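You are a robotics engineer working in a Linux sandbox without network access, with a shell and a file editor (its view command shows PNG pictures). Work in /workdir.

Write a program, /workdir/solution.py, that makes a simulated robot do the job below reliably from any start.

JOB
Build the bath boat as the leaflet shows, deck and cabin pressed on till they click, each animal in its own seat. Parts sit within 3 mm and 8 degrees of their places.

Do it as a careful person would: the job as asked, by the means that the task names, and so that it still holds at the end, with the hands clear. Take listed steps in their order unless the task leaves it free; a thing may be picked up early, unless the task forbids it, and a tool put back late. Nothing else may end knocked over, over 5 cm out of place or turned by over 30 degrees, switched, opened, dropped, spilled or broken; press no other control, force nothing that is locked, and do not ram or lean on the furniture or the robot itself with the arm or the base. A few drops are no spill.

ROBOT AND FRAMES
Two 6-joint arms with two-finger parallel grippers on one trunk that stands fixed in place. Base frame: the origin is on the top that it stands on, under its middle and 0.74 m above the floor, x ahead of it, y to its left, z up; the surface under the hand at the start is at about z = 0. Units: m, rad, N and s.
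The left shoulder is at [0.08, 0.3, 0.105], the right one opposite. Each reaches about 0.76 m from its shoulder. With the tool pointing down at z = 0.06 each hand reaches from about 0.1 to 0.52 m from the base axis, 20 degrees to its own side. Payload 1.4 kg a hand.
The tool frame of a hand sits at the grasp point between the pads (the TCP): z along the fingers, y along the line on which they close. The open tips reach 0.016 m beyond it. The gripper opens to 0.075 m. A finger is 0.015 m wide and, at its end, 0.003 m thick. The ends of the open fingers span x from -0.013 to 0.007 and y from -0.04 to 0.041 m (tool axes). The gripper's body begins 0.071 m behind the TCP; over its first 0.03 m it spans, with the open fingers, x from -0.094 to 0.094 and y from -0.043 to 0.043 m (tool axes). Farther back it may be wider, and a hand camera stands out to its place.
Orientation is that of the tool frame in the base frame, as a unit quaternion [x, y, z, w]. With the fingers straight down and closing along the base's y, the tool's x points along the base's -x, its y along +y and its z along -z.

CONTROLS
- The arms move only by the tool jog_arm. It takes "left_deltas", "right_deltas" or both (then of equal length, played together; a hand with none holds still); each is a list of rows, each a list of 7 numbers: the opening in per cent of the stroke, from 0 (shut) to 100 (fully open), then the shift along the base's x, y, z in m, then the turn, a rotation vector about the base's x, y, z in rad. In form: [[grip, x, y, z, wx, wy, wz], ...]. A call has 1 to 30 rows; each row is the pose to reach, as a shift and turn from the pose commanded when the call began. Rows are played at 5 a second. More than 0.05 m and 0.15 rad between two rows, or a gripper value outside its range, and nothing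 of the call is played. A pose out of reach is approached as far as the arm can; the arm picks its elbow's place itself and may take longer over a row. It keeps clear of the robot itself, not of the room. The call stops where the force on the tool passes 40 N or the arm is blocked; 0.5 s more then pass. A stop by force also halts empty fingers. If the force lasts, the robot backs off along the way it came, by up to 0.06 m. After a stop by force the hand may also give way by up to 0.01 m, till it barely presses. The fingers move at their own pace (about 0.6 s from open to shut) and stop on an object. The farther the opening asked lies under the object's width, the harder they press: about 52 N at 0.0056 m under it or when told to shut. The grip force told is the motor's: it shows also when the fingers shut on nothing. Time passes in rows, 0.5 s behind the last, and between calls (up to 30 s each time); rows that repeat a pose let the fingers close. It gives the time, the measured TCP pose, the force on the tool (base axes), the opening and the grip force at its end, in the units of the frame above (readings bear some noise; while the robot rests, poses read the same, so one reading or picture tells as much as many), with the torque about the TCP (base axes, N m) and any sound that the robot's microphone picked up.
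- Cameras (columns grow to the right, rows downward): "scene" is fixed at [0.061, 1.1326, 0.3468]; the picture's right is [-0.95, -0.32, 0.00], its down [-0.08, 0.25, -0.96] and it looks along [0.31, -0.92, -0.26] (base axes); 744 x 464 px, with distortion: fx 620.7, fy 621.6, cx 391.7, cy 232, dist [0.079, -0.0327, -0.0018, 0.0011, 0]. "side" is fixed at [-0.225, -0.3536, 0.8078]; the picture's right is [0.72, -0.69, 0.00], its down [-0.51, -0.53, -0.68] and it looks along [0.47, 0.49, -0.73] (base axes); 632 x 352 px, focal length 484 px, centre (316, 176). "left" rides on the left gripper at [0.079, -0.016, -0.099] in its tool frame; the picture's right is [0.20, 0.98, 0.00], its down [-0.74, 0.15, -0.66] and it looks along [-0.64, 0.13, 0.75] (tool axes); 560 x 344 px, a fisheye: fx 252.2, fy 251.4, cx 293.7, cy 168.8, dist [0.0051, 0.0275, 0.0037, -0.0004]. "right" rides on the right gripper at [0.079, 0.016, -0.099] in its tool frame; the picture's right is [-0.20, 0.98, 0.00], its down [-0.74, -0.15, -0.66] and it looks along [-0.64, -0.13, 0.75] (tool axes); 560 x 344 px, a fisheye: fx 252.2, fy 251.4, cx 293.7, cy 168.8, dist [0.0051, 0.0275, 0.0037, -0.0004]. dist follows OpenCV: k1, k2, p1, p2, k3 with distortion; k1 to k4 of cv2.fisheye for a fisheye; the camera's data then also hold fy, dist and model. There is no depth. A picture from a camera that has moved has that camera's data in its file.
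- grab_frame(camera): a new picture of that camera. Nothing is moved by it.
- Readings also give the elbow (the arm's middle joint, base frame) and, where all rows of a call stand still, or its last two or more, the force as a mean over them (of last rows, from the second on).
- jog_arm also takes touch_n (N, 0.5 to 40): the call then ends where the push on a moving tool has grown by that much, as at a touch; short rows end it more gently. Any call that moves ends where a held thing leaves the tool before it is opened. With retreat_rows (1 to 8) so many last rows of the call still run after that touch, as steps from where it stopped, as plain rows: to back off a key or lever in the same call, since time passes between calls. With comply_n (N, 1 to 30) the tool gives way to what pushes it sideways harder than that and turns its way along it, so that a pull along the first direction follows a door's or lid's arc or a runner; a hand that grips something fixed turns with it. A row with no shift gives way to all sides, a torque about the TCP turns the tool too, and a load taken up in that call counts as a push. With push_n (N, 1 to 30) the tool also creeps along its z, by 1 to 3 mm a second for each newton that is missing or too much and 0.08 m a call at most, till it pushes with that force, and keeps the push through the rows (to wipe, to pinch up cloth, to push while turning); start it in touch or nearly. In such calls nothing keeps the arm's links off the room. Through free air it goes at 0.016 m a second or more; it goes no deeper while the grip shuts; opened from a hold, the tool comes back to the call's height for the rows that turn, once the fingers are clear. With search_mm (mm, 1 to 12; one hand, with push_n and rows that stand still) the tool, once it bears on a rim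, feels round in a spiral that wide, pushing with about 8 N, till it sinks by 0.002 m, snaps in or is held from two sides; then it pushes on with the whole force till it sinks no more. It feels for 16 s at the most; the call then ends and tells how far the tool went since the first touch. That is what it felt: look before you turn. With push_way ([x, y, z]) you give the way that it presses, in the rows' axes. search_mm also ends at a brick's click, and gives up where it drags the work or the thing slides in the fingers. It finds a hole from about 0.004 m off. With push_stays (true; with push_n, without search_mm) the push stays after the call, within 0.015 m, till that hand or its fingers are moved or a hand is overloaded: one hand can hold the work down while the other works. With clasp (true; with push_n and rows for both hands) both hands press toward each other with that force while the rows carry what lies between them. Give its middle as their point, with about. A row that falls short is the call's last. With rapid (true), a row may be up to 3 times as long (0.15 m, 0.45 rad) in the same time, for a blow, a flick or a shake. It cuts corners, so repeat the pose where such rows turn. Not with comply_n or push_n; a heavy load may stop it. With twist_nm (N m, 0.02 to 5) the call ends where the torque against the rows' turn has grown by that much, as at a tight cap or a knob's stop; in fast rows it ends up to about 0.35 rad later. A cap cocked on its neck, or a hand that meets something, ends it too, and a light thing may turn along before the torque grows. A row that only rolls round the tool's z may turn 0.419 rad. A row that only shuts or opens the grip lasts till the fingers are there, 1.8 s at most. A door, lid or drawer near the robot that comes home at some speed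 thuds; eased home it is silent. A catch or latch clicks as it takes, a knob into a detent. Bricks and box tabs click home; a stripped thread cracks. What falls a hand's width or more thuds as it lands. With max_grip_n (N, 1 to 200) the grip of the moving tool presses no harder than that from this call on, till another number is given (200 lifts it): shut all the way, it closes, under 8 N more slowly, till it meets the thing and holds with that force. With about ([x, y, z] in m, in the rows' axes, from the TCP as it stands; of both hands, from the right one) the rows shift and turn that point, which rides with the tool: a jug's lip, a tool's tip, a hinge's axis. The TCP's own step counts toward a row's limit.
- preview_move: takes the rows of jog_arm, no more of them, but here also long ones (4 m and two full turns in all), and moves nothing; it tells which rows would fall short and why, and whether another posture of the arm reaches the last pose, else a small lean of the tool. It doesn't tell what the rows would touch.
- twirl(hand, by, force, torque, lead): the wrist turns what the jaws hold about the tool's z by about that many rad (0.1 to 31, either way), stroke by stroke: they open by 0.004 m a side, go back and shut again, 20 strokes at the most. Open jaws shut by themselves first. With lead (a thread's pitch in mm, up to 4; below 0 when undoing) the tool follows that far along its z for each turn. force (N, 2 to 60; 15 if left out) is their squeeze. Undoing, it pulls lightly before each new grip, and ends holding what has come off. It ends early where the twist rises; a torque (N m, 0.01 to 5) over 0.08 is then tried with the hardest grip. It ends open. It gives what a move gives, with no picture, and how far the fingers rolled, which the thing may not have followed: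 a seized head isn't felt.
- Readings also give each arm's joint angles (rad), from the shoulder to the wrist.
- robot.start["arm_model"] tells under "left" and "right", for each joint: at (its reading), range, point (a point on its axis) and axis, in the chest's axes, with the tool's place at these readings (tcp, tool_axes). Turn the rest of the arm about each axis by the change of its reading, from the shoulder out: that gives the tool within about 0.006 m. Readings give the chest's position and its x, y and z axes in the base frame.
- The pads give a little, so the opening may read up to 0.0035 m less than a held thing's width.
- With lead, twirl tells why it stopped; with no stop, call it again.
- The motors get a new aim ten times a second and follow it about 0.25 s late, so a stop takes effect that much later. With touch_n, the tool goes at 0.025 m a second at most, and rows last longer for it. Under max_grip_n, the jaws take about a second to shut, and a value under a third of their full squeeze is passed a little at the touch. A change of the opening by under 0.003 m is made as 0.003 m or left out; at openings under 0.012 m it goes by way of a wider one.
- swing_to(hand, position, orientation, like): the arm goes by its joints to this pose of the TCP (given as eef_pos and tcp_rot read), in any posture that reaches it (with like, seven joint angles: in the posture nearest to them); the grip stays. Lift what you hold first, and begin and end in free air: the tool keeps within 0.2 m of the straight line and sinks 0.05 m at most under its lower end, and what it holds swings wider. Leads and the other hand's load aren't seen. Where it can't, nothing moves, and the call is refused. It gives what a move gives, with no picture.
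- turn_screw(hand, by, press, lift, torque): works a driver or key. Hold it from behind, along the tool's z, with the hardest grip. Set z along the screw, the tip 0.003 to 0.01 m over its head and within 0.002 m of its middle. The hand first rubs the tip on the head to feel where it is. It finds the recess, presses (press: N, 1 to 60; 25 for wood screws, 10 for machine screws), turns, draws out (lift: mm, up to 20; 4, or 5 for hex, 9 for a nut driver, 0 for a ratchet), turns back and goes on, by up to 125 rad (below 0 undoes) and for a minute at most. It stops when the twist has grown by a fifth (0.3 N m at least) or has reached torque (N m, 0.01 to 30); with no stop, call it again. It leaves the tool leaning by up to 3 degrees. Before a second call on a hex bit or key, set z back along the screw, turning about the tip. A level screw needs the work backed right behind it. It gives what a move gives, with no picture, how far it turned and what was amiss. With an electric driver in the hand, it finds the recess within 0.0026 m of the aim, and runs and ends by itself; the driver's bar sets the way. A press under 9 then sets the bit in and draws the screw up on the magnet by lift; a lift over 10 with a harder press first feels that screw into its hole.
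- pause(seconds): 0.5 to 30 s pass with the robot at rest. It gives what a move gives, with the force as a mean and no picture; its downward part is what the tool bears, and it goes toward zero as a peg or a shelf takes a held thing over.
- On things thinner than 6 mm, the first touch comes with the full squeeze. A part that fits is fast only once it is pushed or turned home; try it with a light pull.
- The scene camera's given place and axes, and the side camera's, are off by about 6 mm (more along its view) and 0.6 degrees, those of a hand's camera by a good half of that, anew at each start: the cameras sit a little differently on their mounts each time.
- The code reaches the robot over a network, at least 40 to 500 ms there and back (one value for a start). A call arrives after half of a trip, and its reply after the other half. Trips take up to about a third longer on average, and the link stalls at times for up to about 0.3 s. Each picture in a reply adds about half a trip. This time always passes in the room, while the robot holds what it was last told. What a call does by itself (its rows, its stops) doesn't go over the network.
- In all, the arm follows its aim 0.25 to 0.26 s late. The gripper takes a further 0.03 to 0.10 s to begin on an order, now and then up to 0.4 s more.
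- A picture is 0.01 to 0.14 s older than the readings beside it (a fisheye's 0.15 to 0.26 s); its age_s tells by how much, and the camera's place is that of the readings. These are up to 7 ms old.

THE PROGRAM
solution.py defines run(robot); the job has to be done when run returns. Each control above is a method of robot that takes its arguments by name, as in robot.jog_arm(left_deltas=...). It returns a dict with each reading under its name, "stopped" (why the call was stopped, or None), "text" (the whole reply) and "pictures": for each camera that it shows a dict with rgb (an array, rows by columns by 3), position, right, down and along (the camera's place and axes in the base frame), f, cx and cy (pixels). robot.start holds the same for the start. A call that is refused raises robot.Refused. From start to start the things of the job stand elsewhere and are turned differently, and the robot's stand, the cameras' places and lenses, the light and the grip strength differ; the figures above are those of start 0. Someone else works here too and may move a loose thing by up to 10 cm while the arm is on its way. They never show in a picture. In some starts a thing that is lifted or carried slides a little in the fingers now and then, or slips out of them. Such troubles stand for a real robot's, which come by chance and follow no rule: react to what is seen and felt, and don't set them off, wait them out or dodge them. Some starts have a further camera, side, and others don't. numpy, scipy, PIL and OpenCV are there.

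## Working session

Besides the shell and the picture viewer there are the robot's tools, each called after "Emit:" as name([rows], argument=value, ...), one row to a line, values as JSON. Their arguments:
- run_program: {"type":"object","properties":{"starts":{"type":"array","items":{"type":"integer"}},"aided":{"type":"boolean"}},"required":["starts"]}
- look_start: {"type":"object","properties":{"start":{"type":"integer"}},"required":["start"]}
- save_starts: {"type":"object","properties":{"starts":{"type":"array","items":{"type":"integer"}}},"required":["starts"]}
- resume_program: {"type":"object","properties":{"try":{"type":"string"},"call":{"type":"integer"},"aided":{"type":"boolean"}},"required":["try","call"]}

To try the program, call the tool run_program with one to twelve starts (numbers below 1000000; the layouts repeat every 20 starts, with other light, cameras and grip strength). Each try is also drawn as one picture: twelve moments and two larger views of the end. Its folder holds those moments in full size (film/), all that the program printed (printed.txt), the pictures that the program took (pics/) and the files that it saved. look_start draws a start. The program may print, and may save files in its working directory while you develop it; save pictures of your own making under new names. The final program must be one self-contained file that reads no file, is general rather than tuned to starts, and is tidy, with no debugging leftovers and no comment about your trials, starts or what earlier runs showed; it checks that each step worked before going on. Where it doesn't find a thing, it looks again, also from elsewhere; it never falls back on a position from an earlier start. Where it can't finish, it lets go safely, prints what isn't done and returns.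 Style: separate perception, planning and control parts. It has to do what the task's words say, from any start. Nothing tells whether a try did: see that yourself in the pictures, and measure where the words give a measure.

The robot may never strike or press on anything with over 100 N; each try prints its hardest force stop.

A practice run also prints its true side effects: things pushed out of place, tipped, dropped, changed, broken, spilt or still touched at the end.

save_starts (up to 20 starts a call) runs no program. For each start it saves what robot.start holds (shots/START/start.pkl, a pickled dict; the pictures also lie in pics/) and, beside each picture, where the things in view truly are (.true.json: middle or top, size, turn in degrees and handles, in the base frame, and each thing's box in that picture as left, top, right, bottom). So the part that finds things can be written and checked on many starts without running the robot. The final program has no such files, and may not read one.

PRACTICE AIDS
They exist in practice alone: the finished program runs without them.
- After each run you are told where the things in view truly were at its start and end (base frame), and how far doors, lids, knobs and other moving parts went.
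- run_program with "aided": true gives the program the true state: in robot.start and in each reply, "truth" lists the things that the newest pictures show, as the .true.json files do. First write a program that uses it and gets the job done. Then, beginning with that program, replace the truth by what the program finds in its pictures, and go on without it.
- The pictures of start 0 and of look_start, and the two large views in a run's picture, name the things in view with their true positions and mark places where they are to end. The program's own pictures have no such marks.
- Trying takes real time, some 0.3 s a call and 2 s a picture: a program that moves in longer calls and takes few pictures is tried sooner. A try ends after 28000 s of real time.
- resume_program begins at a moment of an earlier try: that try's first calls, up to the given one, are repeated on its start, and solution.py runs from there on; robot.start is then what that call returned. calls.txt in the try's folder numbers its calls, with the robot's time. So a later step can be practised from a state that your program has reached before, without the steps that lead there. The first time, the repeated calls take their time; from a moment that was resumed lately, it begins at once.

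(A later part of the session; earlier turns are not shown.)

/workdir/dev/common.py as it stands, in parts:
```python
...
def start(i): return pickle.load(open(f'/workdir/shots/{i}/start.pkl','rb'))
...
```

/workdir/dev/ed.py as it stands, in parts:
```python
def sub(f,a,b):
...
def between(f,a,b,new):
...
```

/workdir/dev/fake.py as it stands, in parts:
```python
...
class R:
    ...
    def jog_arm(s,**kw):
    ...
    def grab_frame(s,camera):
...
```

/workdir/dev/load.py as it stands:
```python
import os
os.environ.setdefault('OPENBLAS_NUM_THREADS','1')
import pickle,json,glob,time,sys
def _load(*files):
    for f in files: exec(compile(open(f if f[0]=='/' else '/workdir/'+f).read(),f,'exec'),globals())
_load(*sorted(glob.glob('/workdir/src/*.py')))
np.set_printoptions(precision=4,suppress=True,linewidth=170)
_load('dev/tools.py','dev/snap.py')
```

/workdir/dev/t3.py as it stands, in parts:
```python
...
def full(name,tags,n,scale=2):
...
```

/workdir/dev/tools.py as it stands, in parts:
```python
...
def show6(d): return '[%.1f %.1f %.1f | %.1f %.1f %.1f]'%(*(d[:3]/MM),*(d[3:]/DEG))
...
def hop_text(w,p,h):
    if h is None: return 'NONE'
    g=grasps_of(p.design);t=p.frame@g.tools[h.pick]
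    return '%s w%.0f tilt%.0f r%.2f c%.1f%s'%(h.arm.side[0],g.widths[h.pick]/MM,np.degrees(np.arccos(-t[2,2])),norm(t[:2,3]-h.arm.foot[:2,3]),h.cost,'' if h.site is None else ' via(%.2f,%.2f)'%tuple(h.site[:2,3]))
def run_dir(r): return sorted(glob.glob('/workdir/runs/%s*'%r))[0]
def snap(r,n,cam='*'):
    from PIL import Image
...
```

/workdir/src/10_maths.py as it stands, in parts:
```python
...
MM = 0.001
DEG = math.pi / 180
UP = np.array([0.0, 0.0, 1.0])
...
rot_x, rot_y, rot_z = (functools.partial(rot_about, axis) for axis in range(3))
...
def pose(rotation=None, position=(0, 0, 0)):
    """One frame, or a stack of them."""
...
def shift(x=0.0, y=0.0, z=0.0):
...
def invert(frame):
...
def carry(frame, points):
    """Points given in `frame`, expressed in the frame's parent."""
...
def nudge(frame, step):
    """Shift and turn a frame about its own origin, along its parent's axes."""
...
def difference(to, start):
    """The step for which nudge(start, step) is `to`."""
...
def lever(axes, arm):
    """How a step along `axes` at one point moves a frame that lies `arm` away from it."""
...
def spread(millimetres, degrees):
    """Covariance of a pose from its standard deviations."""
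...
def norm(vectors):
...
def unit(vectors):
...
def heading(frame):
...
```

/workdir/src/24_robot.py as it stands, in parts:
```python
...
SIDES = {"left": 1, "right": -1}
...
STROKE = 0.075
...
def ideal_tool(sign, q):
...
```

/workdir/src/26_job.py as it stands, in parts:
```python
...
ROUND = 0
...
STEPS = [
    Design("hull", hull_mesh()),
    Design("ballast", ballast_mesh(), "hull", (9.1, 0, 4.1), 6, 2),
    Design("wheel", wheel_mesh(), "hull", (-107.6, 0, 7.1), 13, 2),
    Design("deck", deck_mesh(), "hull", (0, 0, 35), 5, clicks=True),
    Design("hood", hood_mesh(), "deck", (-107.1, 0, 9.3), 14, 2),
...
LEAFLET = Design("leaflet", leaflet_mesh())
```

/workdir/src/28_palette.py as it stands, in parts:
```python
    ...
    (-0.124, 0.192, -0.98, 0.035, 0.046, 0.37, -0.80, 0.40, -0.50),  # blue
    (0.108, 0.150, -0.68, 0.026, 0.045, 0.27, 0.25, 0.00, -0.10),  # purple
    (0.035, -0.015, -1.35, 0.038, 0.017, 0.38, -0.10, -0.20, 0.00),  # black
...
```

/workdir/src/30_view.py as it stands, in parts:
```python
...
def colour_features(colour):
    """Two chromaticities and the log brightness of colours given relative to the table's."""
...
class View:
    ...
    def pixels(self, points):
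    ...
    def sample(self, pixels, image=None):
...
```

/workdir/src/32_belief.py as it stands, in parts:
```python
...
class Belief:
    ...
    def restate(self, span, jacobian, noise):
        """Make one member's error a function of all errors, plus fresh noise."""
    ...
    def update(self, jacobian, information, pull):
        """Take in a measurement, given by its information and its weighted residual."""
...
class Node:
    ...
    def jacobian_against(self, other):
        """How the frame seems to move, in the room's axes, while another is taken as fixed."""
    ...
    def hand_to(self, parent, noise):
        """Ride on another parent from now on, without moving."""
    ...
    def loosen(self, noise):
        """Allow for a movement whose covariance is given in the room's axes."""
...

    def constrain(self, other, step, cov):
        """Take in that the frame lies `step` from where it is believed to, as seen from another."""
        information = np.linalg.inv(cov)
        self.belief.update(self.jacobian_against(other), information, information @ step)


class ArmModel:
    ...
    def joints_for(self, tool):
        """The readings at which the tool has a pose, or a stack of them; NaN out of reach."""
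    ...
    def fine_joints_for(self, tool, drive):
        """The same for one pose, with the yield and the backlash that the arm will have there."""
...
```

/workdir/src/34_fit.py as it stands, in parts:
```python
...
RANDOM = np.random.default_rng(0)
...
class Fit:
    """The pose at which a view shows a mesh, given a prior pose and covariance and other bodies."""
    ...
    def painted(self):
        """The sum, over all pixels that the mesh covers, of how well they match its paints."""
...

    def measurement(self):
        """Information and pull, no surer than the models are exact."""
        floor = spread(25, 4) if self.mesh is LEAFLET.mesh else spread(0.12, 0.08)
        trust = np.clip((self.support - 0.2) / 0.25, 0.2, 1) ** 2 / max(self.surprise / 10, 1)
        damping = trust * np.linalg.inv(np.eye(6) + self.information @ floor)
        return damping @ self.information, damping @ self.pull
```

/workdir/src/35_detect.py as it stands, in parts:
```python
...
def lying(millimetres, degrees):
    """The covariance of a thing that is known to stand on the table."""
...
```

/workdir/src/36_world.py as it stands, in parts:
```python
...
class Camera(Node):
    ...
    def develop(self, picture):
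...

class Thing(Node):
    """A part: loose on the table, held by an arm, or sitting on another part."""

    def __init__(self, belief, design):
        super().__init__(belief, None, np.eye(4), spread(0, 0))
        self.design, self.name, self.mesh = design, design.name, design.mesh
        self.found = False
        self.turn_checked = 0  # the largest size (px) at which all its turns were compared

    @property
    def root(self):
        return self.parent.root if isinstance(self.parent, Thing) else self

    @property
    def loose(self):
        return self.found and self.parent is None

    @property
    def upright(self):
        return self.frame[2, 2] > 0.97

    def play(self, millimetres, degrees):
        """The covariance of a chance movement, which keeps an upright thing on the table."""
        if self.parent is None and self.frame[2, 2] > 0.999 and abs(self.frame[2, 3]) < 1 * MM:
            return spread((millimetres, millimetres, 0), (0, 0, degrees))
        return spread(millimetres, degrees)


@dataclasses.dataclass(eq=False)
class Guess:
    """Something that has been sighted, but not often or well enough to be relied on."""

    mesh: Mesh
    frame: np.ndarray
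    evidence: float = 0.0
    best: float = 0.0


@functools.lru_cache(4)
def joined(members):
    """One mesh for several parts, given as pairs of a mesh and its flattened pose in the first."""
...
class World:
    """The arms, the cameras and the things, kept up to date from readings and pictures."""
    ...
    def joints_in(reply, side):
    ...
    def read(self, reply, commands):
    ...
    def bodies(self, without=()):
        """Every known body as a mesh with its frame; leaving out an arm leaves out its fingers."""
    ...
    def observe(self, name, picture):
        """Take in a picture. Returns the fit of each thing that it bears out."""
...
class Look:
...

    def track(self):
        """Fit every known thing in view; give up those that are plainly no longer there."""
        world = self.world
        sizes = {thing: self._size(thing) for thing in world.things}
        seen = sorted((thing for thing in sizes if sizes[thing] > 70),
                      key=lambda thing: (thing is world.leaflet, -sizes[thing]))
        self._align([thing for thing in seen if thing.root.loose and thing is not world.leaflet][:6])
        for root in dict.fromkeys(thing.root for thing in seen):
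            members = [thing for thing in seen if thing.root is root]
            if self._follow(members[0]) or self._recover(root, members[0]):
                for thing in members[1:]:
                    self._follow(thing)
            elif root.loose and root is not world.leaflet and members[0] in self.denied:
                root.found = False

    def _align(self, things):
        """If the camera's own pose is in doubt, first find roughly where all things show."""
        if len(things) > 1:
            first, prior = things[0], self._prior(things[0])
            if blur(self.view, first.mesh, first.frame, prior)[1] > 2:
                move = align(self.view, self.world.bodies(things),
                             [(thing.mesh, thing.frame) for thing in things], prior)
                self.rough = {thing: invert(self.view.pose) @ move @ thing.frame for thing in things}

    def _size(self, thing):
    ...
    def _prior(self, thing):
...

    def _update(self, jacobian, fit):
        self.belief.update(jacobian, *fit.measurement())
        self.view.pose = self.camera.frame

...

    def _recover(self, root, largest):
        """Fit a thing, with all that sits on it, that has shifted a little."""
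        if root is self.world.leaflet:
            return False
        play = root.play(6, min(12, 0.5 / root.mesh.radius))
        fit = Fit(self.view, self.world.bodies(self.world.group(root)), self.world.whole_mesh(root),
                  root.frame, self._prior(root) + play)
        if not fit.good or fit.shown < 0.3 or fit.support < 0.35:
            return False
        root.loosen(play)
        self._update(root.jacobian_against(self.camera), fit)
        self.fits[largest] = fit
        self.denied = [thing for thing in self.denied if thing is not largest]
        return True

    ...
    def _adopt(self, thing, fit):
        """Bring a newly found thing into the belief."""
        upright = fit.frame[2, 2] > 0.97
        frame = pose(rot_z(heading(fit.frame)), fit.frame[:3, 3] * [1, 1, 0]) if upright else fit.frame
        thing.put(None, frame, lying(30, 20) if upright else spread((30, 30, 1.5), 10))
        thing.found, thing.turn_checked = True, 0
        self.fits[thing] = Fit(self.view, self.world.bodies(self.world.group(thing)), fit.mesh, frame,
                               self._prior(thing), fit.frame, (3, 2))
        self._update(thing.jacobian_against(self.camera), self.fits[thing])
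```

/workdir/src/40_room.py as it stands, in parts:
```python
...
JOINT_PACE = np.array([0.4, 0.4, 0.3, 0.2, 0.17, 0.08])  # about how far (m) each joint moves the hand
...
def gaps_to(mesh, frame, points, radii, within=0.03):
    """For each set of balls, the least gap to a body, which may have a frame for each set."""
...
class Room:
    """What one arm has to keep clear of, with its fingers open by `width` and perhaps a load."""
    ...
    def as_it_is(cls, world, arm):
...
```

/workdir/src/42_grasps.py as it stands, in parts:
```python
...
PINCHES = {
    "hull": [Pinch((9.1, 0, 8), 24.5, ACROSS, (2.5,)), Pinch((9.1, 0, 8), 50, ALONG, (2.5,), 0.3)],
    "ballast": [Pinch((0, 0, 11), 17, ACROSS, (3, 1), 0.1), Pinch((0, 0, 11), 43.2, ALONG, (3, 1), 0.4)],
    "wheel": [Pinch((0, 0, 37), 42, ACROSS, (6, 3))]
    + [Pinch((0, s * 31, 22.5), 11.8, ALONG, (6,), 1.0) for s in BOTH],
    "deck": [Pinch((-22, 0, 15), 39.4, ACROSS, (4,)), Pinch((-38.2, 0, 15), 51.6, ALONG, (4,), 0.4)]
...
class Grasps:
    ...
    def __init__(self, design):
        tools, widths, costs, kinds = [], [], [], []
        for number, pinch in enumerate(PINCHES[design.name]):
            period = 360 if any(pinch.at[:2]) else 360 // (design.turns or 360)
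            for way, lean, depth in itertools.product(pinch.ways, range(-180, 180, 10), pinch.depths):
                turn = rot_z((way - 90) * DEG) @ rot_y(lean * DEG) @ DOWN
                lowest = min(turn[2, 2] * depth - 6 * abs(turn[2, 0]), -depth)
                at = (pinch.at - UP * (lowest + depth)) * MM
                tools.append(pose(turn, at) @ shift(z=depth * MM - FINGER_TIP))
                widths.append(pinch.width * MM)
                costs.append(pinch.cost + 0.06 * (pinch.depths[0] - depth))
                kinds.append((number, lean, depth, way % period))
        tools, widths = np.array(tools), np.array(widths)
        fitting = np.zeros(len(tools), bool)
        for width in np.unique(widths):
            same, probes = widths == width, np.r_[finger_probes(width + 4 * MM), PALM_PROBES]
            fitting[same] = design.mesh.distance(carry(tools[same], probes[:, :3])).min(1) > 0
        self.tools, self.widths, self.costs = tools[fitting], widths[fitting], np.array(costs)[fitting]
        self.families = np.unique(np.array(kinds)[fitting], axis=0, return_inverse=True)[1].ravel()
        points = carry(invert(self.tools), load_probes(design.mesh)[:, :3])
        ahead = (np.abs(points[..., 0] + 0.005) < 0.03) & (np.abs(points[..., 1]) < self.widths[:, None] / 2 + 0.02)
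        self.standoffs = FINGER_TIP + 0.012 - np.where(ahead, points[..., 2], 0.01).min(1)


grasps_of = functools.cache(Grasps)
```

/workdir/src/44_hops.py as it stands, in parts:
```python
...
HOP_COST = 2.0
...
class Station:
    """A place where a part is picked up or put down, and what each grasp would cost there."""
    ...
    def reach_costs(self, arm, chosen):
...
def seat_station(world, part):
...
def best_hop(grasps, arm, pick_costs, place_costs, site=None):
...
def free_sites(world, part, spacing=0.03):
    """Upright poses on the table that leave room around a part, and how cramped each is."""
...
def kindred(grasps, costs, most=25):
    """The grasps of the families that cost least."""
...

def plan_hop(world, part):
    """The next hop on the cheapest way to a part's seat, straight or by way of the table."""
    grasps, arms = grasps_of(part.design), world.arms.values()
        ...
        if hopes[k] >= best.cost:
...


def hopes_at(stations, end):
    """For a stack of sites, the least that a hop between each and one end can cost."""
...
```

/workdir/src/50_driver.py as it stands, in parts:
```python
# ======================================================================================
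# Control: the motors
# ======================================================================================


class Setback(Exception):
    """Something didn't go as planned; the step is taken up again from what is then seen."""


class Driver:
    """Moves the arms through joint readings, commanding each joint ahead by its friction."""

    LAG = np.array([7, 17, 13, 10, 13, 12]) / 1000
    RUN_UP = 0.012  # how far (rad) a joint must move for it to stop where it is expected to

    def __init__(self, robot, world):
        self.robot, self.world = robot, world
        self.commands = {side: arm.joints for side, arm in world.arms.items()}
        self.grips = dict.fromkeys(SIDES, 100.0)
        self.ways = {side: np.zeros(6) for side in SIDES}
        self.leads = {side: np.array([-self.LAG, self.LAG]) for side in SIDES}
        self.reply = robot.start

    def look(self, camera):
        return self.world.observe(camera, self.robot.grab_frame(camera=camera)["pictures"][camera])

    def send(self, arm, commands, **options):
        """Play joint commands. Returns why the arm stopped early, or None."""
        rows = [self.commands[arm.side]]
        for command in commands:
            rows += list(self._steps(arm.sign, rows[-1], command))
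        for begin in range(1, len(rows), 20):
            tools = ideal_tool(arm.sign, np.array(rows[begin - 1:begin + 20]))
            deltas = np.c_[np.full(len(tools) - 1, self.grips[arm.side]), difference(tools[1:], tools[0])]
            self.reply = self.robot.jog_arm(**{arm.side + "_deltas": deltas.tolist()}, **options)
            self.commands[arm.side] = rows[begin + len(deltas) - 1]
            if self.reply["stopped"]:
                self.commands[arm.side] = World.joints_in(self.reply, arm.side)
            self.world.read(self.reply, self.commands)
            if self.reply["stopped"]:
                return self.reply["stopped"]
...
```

```bash
cd /workdir/dev; cat ed.py; cat > e1.py <<'E'
from ed import *
W='36_world.py'
between(W,'class Thing(Node):','@dataclasses.dataclass(eq=False)\nclass Guess:','''class Thing(Node):
    """A part: loose on the table, held by an arm, or sitting on another part."""

    def __init__(self, belief, design):
        super().__init__(belief, None, np.eye(4), spread(0, 0))
        self.design, self.name, self.mesh = design, design.name, design.mesh
        self.found = False
        self.touched = False  # whether a hand, or what it holds, may be moving it
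        self.repeats = 0  # how many pictures have shown it sitting in the fingers as it does now
        self.forget_turns()

    def forget_turns(self):
        self.turn_votes = np.zeros(12 // (self.design.turns or 12))
        self.turn_views = np.zeros((1, 3))  # whence its turns were compared, scaled by sharpness

    @property
    def root(self):
        return self.parent.root if isinstance(self.parent, Thing) else self

    @property
    def loose(self):
        return self.found and self.parent is None

    @property
    def held(self):
        return isinstance(self.parent, ArmModel)

    @property
    def seated(self):
        return isinstance(self.parent, Thing)

    @property
    def upright(self):
        return self.frame[2, 2] > 0.97

    def play(self, millimetres, degrees):
        """The covariance of a chance movement, which keeps an upright thing on the table."""
        if self.held:
            arm = lever(self.parent.frame[:3, :3], self.frame[:3, 3] - self.parent.frame[:3, 3])
            return arm @ spread(millimetres * np.array([1, 0.1, 1]), degrees * np.array([0.3, 1.5, 0.3])) @ arm.T
        if self.loose and not self.touched and self.frame[2, 2] > 0.999 and abs(self.frame[2, 3]) < 1 * MM:
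            return spread((millimetres, millimetres, 0), (0, 0, degrees))
        return spread(millimetres, degrees)

    def lay(self, millimetres, degrees):
        """Take it that the thing has come to rest upright on the table."""
        self.hand_to(None, 0)
        kept = np.eye(len(self.belief.cov))[self.span] * np.array([[1, 1, 0, 0, 0, 1]]).T
        self.belief.restate(self.span, kept, lying(millimetres, degrees))
        self.local = pose(rot_z(heading(self.local)), self.local[:3, 3] * [1, 1, 0])
        self.touched = False

    def lose(self):
        self.hand_to(None, 0)
        self.found = self.touched = False


''')
between(W,'    def track(self):','    def _align(self','''    def track(self):
        """Fit every known thing in view; give up those that are plainly no longer there."""
        world = self.world
        sizes = {thing: self._size(thing) for thing in world.things}
        seen = sorted((thing for thing in sizes if sizes[thing] > 70),
                      key=lambda thing: (thing is world.leaflet, -sizes[thing]))
        self._align([thing for thing in seen if thing.root.loose and thing is not world.leaflet][:6])
        for root in dict.fromkeys(thing.root for thing in seen):
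            members = [thing for thing in seen if thing.root is root]
            if self._follow(members[0]) or self._recover(root, members[0]):
                for thing in members[1:]:
                    self._follow(thing)
            elif root.loose and not root.touched and root is not world.leaflet and members[0] in self.denied:
                root.lose()

''')
between(W,'    def _update(self, jacobian, fit):','    def _recover(self','''    def _update(self, jacobian, fit, weight=1.0):
        self.belief.update(jacobian, *(weight * term for term in fit.measurement()))
        self.view.pose = self.camera.frame

    def _follow(self, thing):
        """Fit a thing where it is believed to be."""
        others = self.world.bodies([thing])
        guess = self.view.pose @ self.rough[thing] if thing in self.rough else None
        fit = Fit(self.view, others, thing.mesh, thing.frame, self._prior(thing), guess)
        if guess is not None and not fit.good:
            fit = Fit(self.view, others, thing.mesh, thing.frame, fit.prior)
        if thing.root.held or thing.root.touched:
            fit = self._allow_for_shift(thing, fit)
        if fit.size > 250 and fit.fill > 0.1 and fit.shown > 0.5:
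            fit = self._compare_turns(thing, fit)
        if fit.good:
            same_view = thing.parent is not None and thing.parent is self.camera.parent
            thing.repeats = (thing.repeats + 1) * same_view
            self._update(thing.jacobian_against(self.camera), fit, max(thing.repeats, 1) ** -2.0)
            self.fits[thing] = fit
        elif fit.plain:
            self.denied.append(thing)
        return fit.good

    def _allow_for_shift(self, thing, fit):
        """Loosen a thing that is being handled if the picture says that it has shifted."""
        root = thing.root
        if any(other.root is root for other in self.fits):
            return fit
        play = root.play(2.5, min(4, 0.25 / root.mesh.radius))
        arm = lever(np.eye(3), thing.frame[:3, 3] - root.frame[:3, 3])
        wide = Fit(self.view, fit.others, thing.mesh, thing.frame, fit.prior + arm @ play @ arm.T,
                   fit.frame, (6, 3, 2))
        odds = wide.evidence(wide.prior) - wide.evidence(fit.prior)
        note("shift", thing.name, round(odds, 1), round(fit.support, 2), round(wide.support, 2), show6(wide.step))
        if not wide.good or wide.support < fit.support - 0.02 or odds < (8 if root.held else 2):
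            return fit
        root.loosen(play)
        root.repeats = 0
        return wide

    def _compare_turns(self, thing, fit):
        """A small part's outline says little about the way it faces: let its paints decide."""
        eye = unit(carry(invert(thing.frame), self.view.pose[:3, 3])) * fit.scale
        if (thing.design.turns == ROUND or thing.mesh.radius > 0.05
                or np.max(thing.turn_views @ eye) > 0.85 * fit.scale ** 2):
            return fit
        axis = np.r_[0, 0, 0, thing.frame[:3, 2]]
        doubt = thing.play(1.5, 0) + np.outer(axis, axis) * (12 * DEG) ** 2
        turns = pose(rot_z(np.arange(len(thing.turn_votes)) * 30 * DEG))
        rivals = [Fit(self.view, fit.others, thing.mesh, frame, fit.prior + doubt, frame, (3, 2))
                  for frame in fit.frame @ turns]
        scores = np.array([rival.painted() + 0.5 * fit.size * rival.support for rival in rivals])
        thing.turn_votes += (scores - scores.max()) / (fit.size + 500)
        thing.turn_views = np.r_[thing.turn_views, [eye]]
        best = np.argmax(thing.turn_votes + 0.005 * np.eye(len(turns))[0])
        if best == 0 or not rivals[best].good:
            return fit
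        note("turn", thing.name, best, thing.turn_votes.round(3))
        thing.local = thing.local @ turns[best]
        thing.turn_votes = np.roll(thing.turn_votes, -best)
        thing.turn_views = thing.turn_views @ turns[best, :3, :3]
        thing.loosen(doubt)
        return Fit(self.view, fit.others, thing.mesh, thing.frame, self._prior(thing), rivals[best].frame)

''')
sub(W,'''        root.loosen(play)
        self._update(root.jacobian_against(self.camera), fit)
        self.fits[largest] = fit''','''        note("recovered", root.name, show6(fit.step))
        root.loosen(play)
        root.repeats = 0
        self._update(root.jacobian_against(self.camera), fit)
        self.fits[largest] = fit''')
sub(W,'''        thing.found, thing.turn_checked = True, 0
''','''        thing.found = True
        thing.forget_turns()
''')
sub('34_fit.py','''    def measurement(self):''','''    def evidence(self, prior):
        """The log likelihood, but for a constant, of what was seen under another prior."""
        information, pull = self.measurement()
        mixed = np.eye(6) + information @ prior
        return (pull @ prior @ np.linalg.solve(mixed, pull) - np.linalg.slogdet(mixed)[1]) / 2

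    def measurement(self):''')
sub('28_palette.py','(0.108, 0.150, -0.68, 0.026, 0.045, 0.27, 0.25, 0.00, -0.10)','(0.108, 0.150, -0.85, 0.030, 0.050, 0.42, 0.25, 0.00, -0.10)')
sub('32_belief.py','''    def constrain(self, other, step, cov):
        """Take in that the frame lies `step` from where it is believed to, as seen from another."""
        information = np.linalg.inv(cov)
        self.belief.update(self.jacobian_against(other), information, information @ step)
''','''    def constrain(self, other, rows, values, errors):
        """Take in that, as seen from another frame, this one is off by a step with rows @ step = values."""
        information = np.diag(np.asarray(errors) ** -2.0)
        self.belief.update(rows @ self.jacobian_against(other), information, information @ values)
''')
E
python3 e1.py
cat >> tools.py <<'E'
def note(*a): print('   ',*a,flush=True)
E
python3 - <<'E'
import sys;sys.path.insert(0,'.')
from load import *
for n in (290,292,313):
    w,name,pic,truth=snap('010',n);v=w.cameras[name].develop(pic)
    w0=snap('010',292)[0];p=w0.parts['mast']
    px=v.pixels(carry(p.frame,np.array([(-10,0,56),(-14,0,56),(-8,0,53),(-8,0,59)])*MM));print(n,colour_features(v.sample(px[None]))[0].round(2).tolist())
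E
```

```text
def sub(f,a,b):
    f='/workdir/src/'+f;s=open(f).read();assert s.count(a)>=1,(f,a);open(f,'w').write(s.replace(a,b))
def between(f,a,b,new):
    f='/workdir/src/'+f;s=open(f).read();i=s.index(a);j=s.index(b,i) if b else len(s);open(f,'w').write(s[:i]+new+s[j:])
290 [[0.14000000059604645, 0.1899999976158142, -0.6399999856948853], [0.12999999523162842, 0.20000000298023224, -0.6600000262260437], [0.11999999731779099, 0.20000000298023224, -0.7200000286102295], [0.11999999731779099, 0.1899999976158142, -0.6899999976158142]]
292 [[0.17000000178813934, 0.23999999463558197, -1.7899999618530273], [0.10000000149011612, 0.14000000059604645, -1.850000023841858], [0.09000000357627869, 0.17000000178813934, -1.659999966621399], [0.1899999976158142, 0.3199999928474426, -2.119999885559082]]
313 [[0.03999999910593033, -0.05999999865889549, -1.2400000095367432], [0.05000000074505806, -0.03999999910593033, 0.10999999940395355], [0.05000000074505806, -0.029999999329447746, -0.28999999165534973], [0.05000000074505806, -0.03999999910593033, 0.10999999940395355]]
```

```bash
cd /workdir/dev; cat > e1.py <<'E'
from ed import *
sub('28_palette.py','(0.108, 0.150, -0.85, 0.030, 0.050, 0.42, 0.25, 0.00, -0.10)','(0.115, 0.170, -0.95, 0.032, 0.052, 0.52, 0.25, 0.00, -0.20)')
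G='42_grasps.py'
sub(G,'''        tools, widths, costs, kinds = [], [], [], []
        for number, pinch in enumerate(PINCHES[design.name]):''','''        self.pinches = PINCHES[design.name]
        tools, widths, costs, kinds = [], [], [], []
        for number, pinch in enumerate(self.pinches):''')
sub(G,'''        self.families = np.unique(np.array(kinds)[fitting], axis=0, return_inverse=True)[1].ravel()
''','''        self.kinds = np.array(kinds)[fitting]
        self.families = np.unique(self.kinds, axis=0, return_inverse=True)[1].ravel()
''')
sub(G,'''.min(1)


grasps_of''','''.min(1)

    def pinch_of(self, index):
        return self.pinches[int(self.kinds[index, 0])]

    def gaps_from(self, tool):
        """How unlike a tool pose each grasp is; a centimetre counts as much as 0.2 rad."""
        return norm(difference(self.tools, tool) * [20, 20, 20, 1, 1, 1])


grasps_of''')
open('/workdir/src/50_driver.py','w').write('''# ======================================================================================
# Control: the motors
# ======================================================================================


class Setback(Exception):
    """Something didn't go as planned; the step is taken up again from what is then seen."""


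class Driver:
    """Moves the arms through joint readings, commanding each joint ahead by its friction."""

    LAG = np.array([7, 17, 13, 10, 13, 10]) / 1000
    RUN_UP = np.array([9, 20, 18, 18, 12, 9]) / 1000  # how far a joint must run to stop as expected

    def __init__(self, robot, world):
        self.robot, self.world = robot, world
        self.commands = {side: arm.joints for side, arm in world.arms.items()}
        self.grips = dict.fromkeys(SIDES, 100.0)
        self.ways = {side: np.zeros(6) for side in SIDES}  # the way in which each joint is driven
        self.runs = {side: np.ones(6) for side in SIDES}  # the same in the last approach
        self.practice = dict.fromkeys(SIDES, 0)  # how many approaches were made in this posture
        self.reply, self.heard = robot.start, ""

    def look(self, camera):
        return self.world.observe(camera, self.robot.grab_frame(camera=camera)["pictures"][camera])

    def push_on(self, arm):
        """The force with which a resting tool presses down."""
        return self.reply.get(arm.side + "_mean force", self.reply[arm.side + "_wrist_force"])[2]

    def send(self, arm, commands):
        """Play joint commands; a stop before their end is a setback."""
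        if np.isnan(commands).any():
            raise Setback("a pose is out of reach")
        rows = [self.commands[arm.side]]
        for command in commands:
            rows += list(self._steps(arm.sign, rows[-1], command))
        for begin in range(1, len(rows), 20):
            tools = ideal_tool(arm.sign, np.array(rows[begin - 1:begin + 20]))
            deltas = np.c_[np.full(len(tools) - 1, self.grips[arm.side]), difference(tools[1:], tools[0])]
            self.reply = self.robot.jog_arm(**{arm.side + "_deltas": deltas.tolist()})
            self.heard += str(self.reply.get("heard", ""))
            self.commands[arm.side] = rows[begin + len(deltas) - 1]
            if self.reply["stopped"]:
                self.commands[arm.side] = World.joints_in(self.reply, arm.side)
            self.world.read(self.reply, self.commands)
            if self.reply["stopped"]:
                raise Setback(f"the {arm.side} arm stopped: {self.reply['stopped']}")

    @staticmethod
    def _steps(sign, start, end):
        for count in itertools.count(2):
            rows = np.linspace(start, end, count)
            tools = ideal_tool(sign, rows)
            steps = difference(tools[1:], tools[:-1])
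            if norm(steps[:, :3]).max() < 0.042 and norm(steps[:, 3:]).max() < 0.125:
                return rows[1:]

    def follow(self, arm, rows):
        """Move through rows of readings."""
        ways, commands = self.ways[arm.side], []
        for step, row in zip(np.diff(rows, axis=0, prepend=arm.joints[None]), rows):
            ways[:] = np.where(np.abs(step) > 1e-4, np.sign(step), ways)
            commands.append(row + ways * self.LAG)
        self.send(arm, commands + commands[-1:])

    def travel(self, arm, goal, floor):
        """Go to a posture round all that is in the way."""
        if np.isnan(goal).any():
            raise Setback("a pose is out of reach")
        room = Room.as_it_is(self.world, arm)
        for margin in (0.02, 0.012, 0.006):
            route = room.route(arm.joints, goal, floor * margin / 0.02, margin)
            if route is not None:
                if np.abs(goal - arm.joints).max() > 0.2:
                    self.practice[arm.side] = 0
                legs = [np.linspace(a, b, int(norm((b - a) * JOINT_PACE) / 0.04) + 2)[1:]
                        for a, b in zip(route, route[1:])]
                return self.follow(arm, np.concatenate(legs))
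        raise Setback(f"the {arm.side} arm finds no way")

    @staticmethod
    def line(arm, start, end, shares, ways):
        """The readings that take the tool along a straight line."""
        tools = nudge(start, np.outer(shares, difference(end, start)))
        return np.array([arm.fine_joints_for(tool, ways) for tool in tools])

    def glide(self, arm, end):
        """Move the tool in a straight line from where it is."""
        count = int(norm(end[:3, 3] - arm.frame[:3, 3]) / 0.007) + 2
        shares = np.r_[0, 0.02, np.linspace(0, 1, count)[1:]]
        rows = self.line(arm, arm.frame, end, shares, arm.drive)
        self.follow(arm, (rows - np.outer(1 - shares, rows[0] - arm.joints))[1:])

    def approach(self, arm, start, end, straight=0.0, learn=True):
        """Ease from `start` to `end`, each joint running one way, and learn from where it stops.

        Joints that have little to do take a run-up, which is over `straight` before the end.
        """
        side, length = arm.side, norm(end[:3, 3] - start[:3, 3])
        rates = (arm.joints_for(end) - arm.joints_for(start)) / length
        self.runs[side] = ways = np.where(np.abs(rates) > 0.15, np.sign(rates), self.runs[side])
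        times = np.linspace(0, 1, int(length / 0.007) + 7)
        shares = times ** 2 * (3 - 2 * times)
        rows = self.line(arm, start, end, shares, ways)
        run_up = np.maximum(self.RUN_UP - ways * (rows[-1] - rows[0]), 0)
        rows -= np.outer(np.maximum(1 - shares / (1 - straight / length), 0), ways * run_up)
        rows = ways * np.minimum.accumulate((ways * rows)[::-1])[::-1]
        if norm(start[:3, 3] - arm.frame[:3, 3]) > straight + 2 * length:
            raise Setback("the hand is not where it should be")
        back = self.line(arm, arm.frame, start, np.linspace(0, 0.7, int(straight / 0.007) + 2), -ways)[1:]
        self.ways[side] = ways.copy()
        lead = ways * self.LAG
        self.send(arm, [*(back - lead * (np.abs(rates) > 0.15)), rows[0] - lead, rows[0] - lead,
                        rows[0] + lead / 2, *(rows[1:] + lead), rows[-1] + lead])
        if learn:
            self.practice[side] += 1
            overrun = np.clip(arm.joints - rows[-1], -0.015, 0.015)
            self.commands[side] = self.commands[side] + overrun * max(1 / self.practice[side], 0.4)

    def carry_on(self, arm, start, end):
        """Go on along the line of the last approach, into touch or not."""
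        ways = self.runs[arm.side]
        count = int(norm(end[:3, 3] - start[:3, 3]) / 0.002) + 2
        rows = self.line(arm, start, end, np.r_[np.linspace(0, 1, count)[1:], 1, 1], ways)
        self.send(arm, rows + ways * self.LAG)

    def relax(self, arm):
        """Stop pressing, and stay."""
        self.ways[arm.side] = np.zeros(6)
        self.send(arm, np.linspace(self.commands[arm.side], arm.joints, 3)[1:])

    def set_fingers(self, arm, width):
        self.grips[arm.side] = float(np.clip(100 * width / STROKE, 0, 100))
        self.send(arm, [self.commands[arm.side]])
''')
H='44_hops.py'
between(H,'def plan_hop(world, part):','def hopes_at(','''def pick_costs(world, part, dislike):
    """For each arm, what each grasp costs as the part stands; in a hand, only its grasp counts."""
    if not part.held:
        return {arm: Station(world, part, part.frame).costs(arm) + dislike for arm in world.arms.values()}
    gaps = grasps_of(part.design).gaps_from(invert(part.local))
    return {arm: np.where((gaps == gaps.min()) & (arm is part.parent), 0, np.inf) for arm in world.arms.values()}


def plan_hop(world, part, dislike=0.0):
    """The next hop on the cheapest way to a part's seat, straight or by way of the table."""
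    grasps, arms = grasps_of(part.design), world.arms.values()
    picks = pick_costs(world, part, dislike)
    seats = {arm: seat_station(world, part).costs(arm) + dislike for arm in arms}
    best = min((best_hop(grasps, arm, picks[arm], seats[arm]) for arm in arms), key=lambda hop: hop.cost)
    least = sum(min(np.min(costs[arm] + grasps.costs) for arm in arms) for costs in (picks, seats))
    if best.cost <= least + HOP_COST:
        return best if np.isfinite(best.cost) else None
    sites, crowding = free_sites(world, part)
    ends = [{arm: (costs[arm], kindred(grasps, costs[arm])) for arm in arms} for costs in (picks, seats)]
    hopes = HOP_COST + crowding + sum(hopes_at(Station(world, part, sites), end) for end in ends)
    for k in np.argsort(hopes)[:12]:
        if hopes[k] >= best.cost:
            break
        station = Station(world, part, sites[k])
        there, onward = (min((best_hop(grasps, arm, costs, station.costs(arm, chosen), sites[k])
                              for arm, (costs, chosen) in end.items()), key=lambda hop: hop.cost) for end in ends)
        there.cost += onward.cost + HOP_COST + crowding[k]
        best = min(best, there, key=lambda hop: hop.cost)
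    return best if np.isfinite(best.cost) else None


''')
open('/workdir/src/'+H,'a').write('''

def nominal_frame(design):
    """Where a part belongs, in the hull's frame."""
    if design.base is None:
        return np.eye(4)
    base = next(other for other in STEPS if other.name == design.base)
    return nominal_frame(base) @ shift(*np.array(design.seat) * MM)


def build_costs(world, berths):
    """Roughly what it would cost to build the boat, for each of a stack of hull poses."""
    total = np.zeros(len(berths))
    for part in world.parts.values():
        if part.loose and part.design.base:
            grasps, seats = grasps_of(part.design), berths @ nominal_frame(part.design)
            plain = np.flatnonzero((grasps.costs < 0.05) | (grasps.costs == grasps.costs.min()))
            plain = plain[np.isin(grasps.kinds[plain, 1], (-30, 0, 30)) & (grasps.kinds[plain, 3] % 45 == 0)]
            picks = {arm: np.full(len(grasps.costs), np.inf) for arm in world.arms.values()}
            for arm, costs in picks.items():
                costs[plain] = Station(world, part, part.frame).reach_costs(arm, plain)
            station = Station(world, part, seats, care=2.0)
            straight = hopes_at(station, {arm: (costs, plain) for arm, costs in picks.items()})
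            seating = hopes_at(station, {arm: (np.zeros(len(costs)), plain) for arm, costs in picks.items()})
            picking = min(3, *(costs.min() for costs in picks.values()))
            total += np.minimum(np.minimum(straight, picking + HOP_COST + seating), 15)
            if world.leaflet.found:
                gaps = gaps_to(LEAFLET.mesh, world.leaflet.frame, seats[:, None, :3, 3] + 0.1 * UP, 0, 0.14)
                total += 60 * (0.14 - gaps)
    return total


def plan_berth(world, hull, dislike=0.0):
    """A hop that takes the hull to where the boat is clearly easier to build, or None."""
    grasps, picks = grasps_of(hull.design), pick_costs(world, hull, dislike)
    sites, crowding = free_sites(world, hull)
    end = {arm: (costs, kindred(grasps, costs)) for arm, costs in picks.items()}
    moving = hopes_at(Station(world, hull, sites), end) + crowding
    fair = np.flatnonzero(np.isfinite(moving))
    fair = RANDOM.permutation(fair)[:600]
    totals = build_costs(world, sites[fair]) + moving[fair]
    staying = np.inf if hull.held else build_costs(world, hull.frame[None])[0]
    note("berth", round(staying, 1), len(fair), np.sort(totals)[:3].round(1))
    for k in fair[np.argsort(totals)[:min(20, np.sum(totals < staying - 2 * HOP_COST))]]:
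        station = Station(world, hull, sites[k])
        hop = min((best_hop(grasps, arm, costs, station.costs(arm, chosen), sites[k])
                   for arm, (costs, chosen) in end.items()), key=lambda hop: hop.cost)
        if np.isfinite(hop.cost):
            return hop
    return None
''')
E
python3 e1.py; cat t22.py; sed -n 45,58p tools.py
```

```text
from load import *
for i in map(int,sys.argv[1:]):
    w=true_world(i);print('== layout',i,[round(float(norm(w.parts['hull'].frame[:2,3]-a.foot[:2,3])),2) for a in w.arms.values()])
    for d in STEPS[1:]:
        p=w.parts[d.name];out=[];t=time.time()
        if not p.found: print(d.name,'not in truth')
        for k in range(4 if p.found else 0):
            h=plan_hop(w,p);out.append(hop_text(w,p,h))
            if h is None or h.site is None: break
            p.put(None,h.site,lying(1,1))
        p.put(w.parts[d.base],shift(*np.array(d.seat)*MM),lying(1,1));p.found=True
        print('%-12s %.1fs '%(d.name,time.time()-t),' | '.join(out),flush=True)
def true_world(i):
    s=shot_start(i);w=World(s);T=shot_truth(i)
    for n,f in T.items():
        t=w.leaflet if n=='leaflet' else w.parts[n];t.put(None,f,lying(1,1));t.found=True
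    pts=np.array([f[:2,3] for n,f in T.items()]+[(0.06,.3),(0.06,-.3),(0,0)])
    pts=(pts[:,None]+rot_z(np.arange(8)*np.pi/4)[:,:2,0]*.08).reshape(-1,2)
    w.table.sides=ConvexHull(pts).equations
    if 'leaflet' in T:
        n=T['leaflet'][:3,0];w.table.wall=np.r_[n,-n@T['leaflet'][:3,3]-.11]
    return w
def hop_text(w,p,h):
    if h is None: return 'NONE'
    g=grasps_of(p.design);t=p.frame@g.tools[h.pick]
    return '%s w%.0f tilt%.0f r%.2f c%.1f%s'%(h.arm.side[0],g.widths[h.pick]/MM,np.degrees(np.arccos(-t[2,2])),norm(t[:2,3]-h.arm.foot[:2,3]),h.cost,'' if h.site is None else ' via(%.2f,%.2f)'%tuple(h.site[:2,3]))
```

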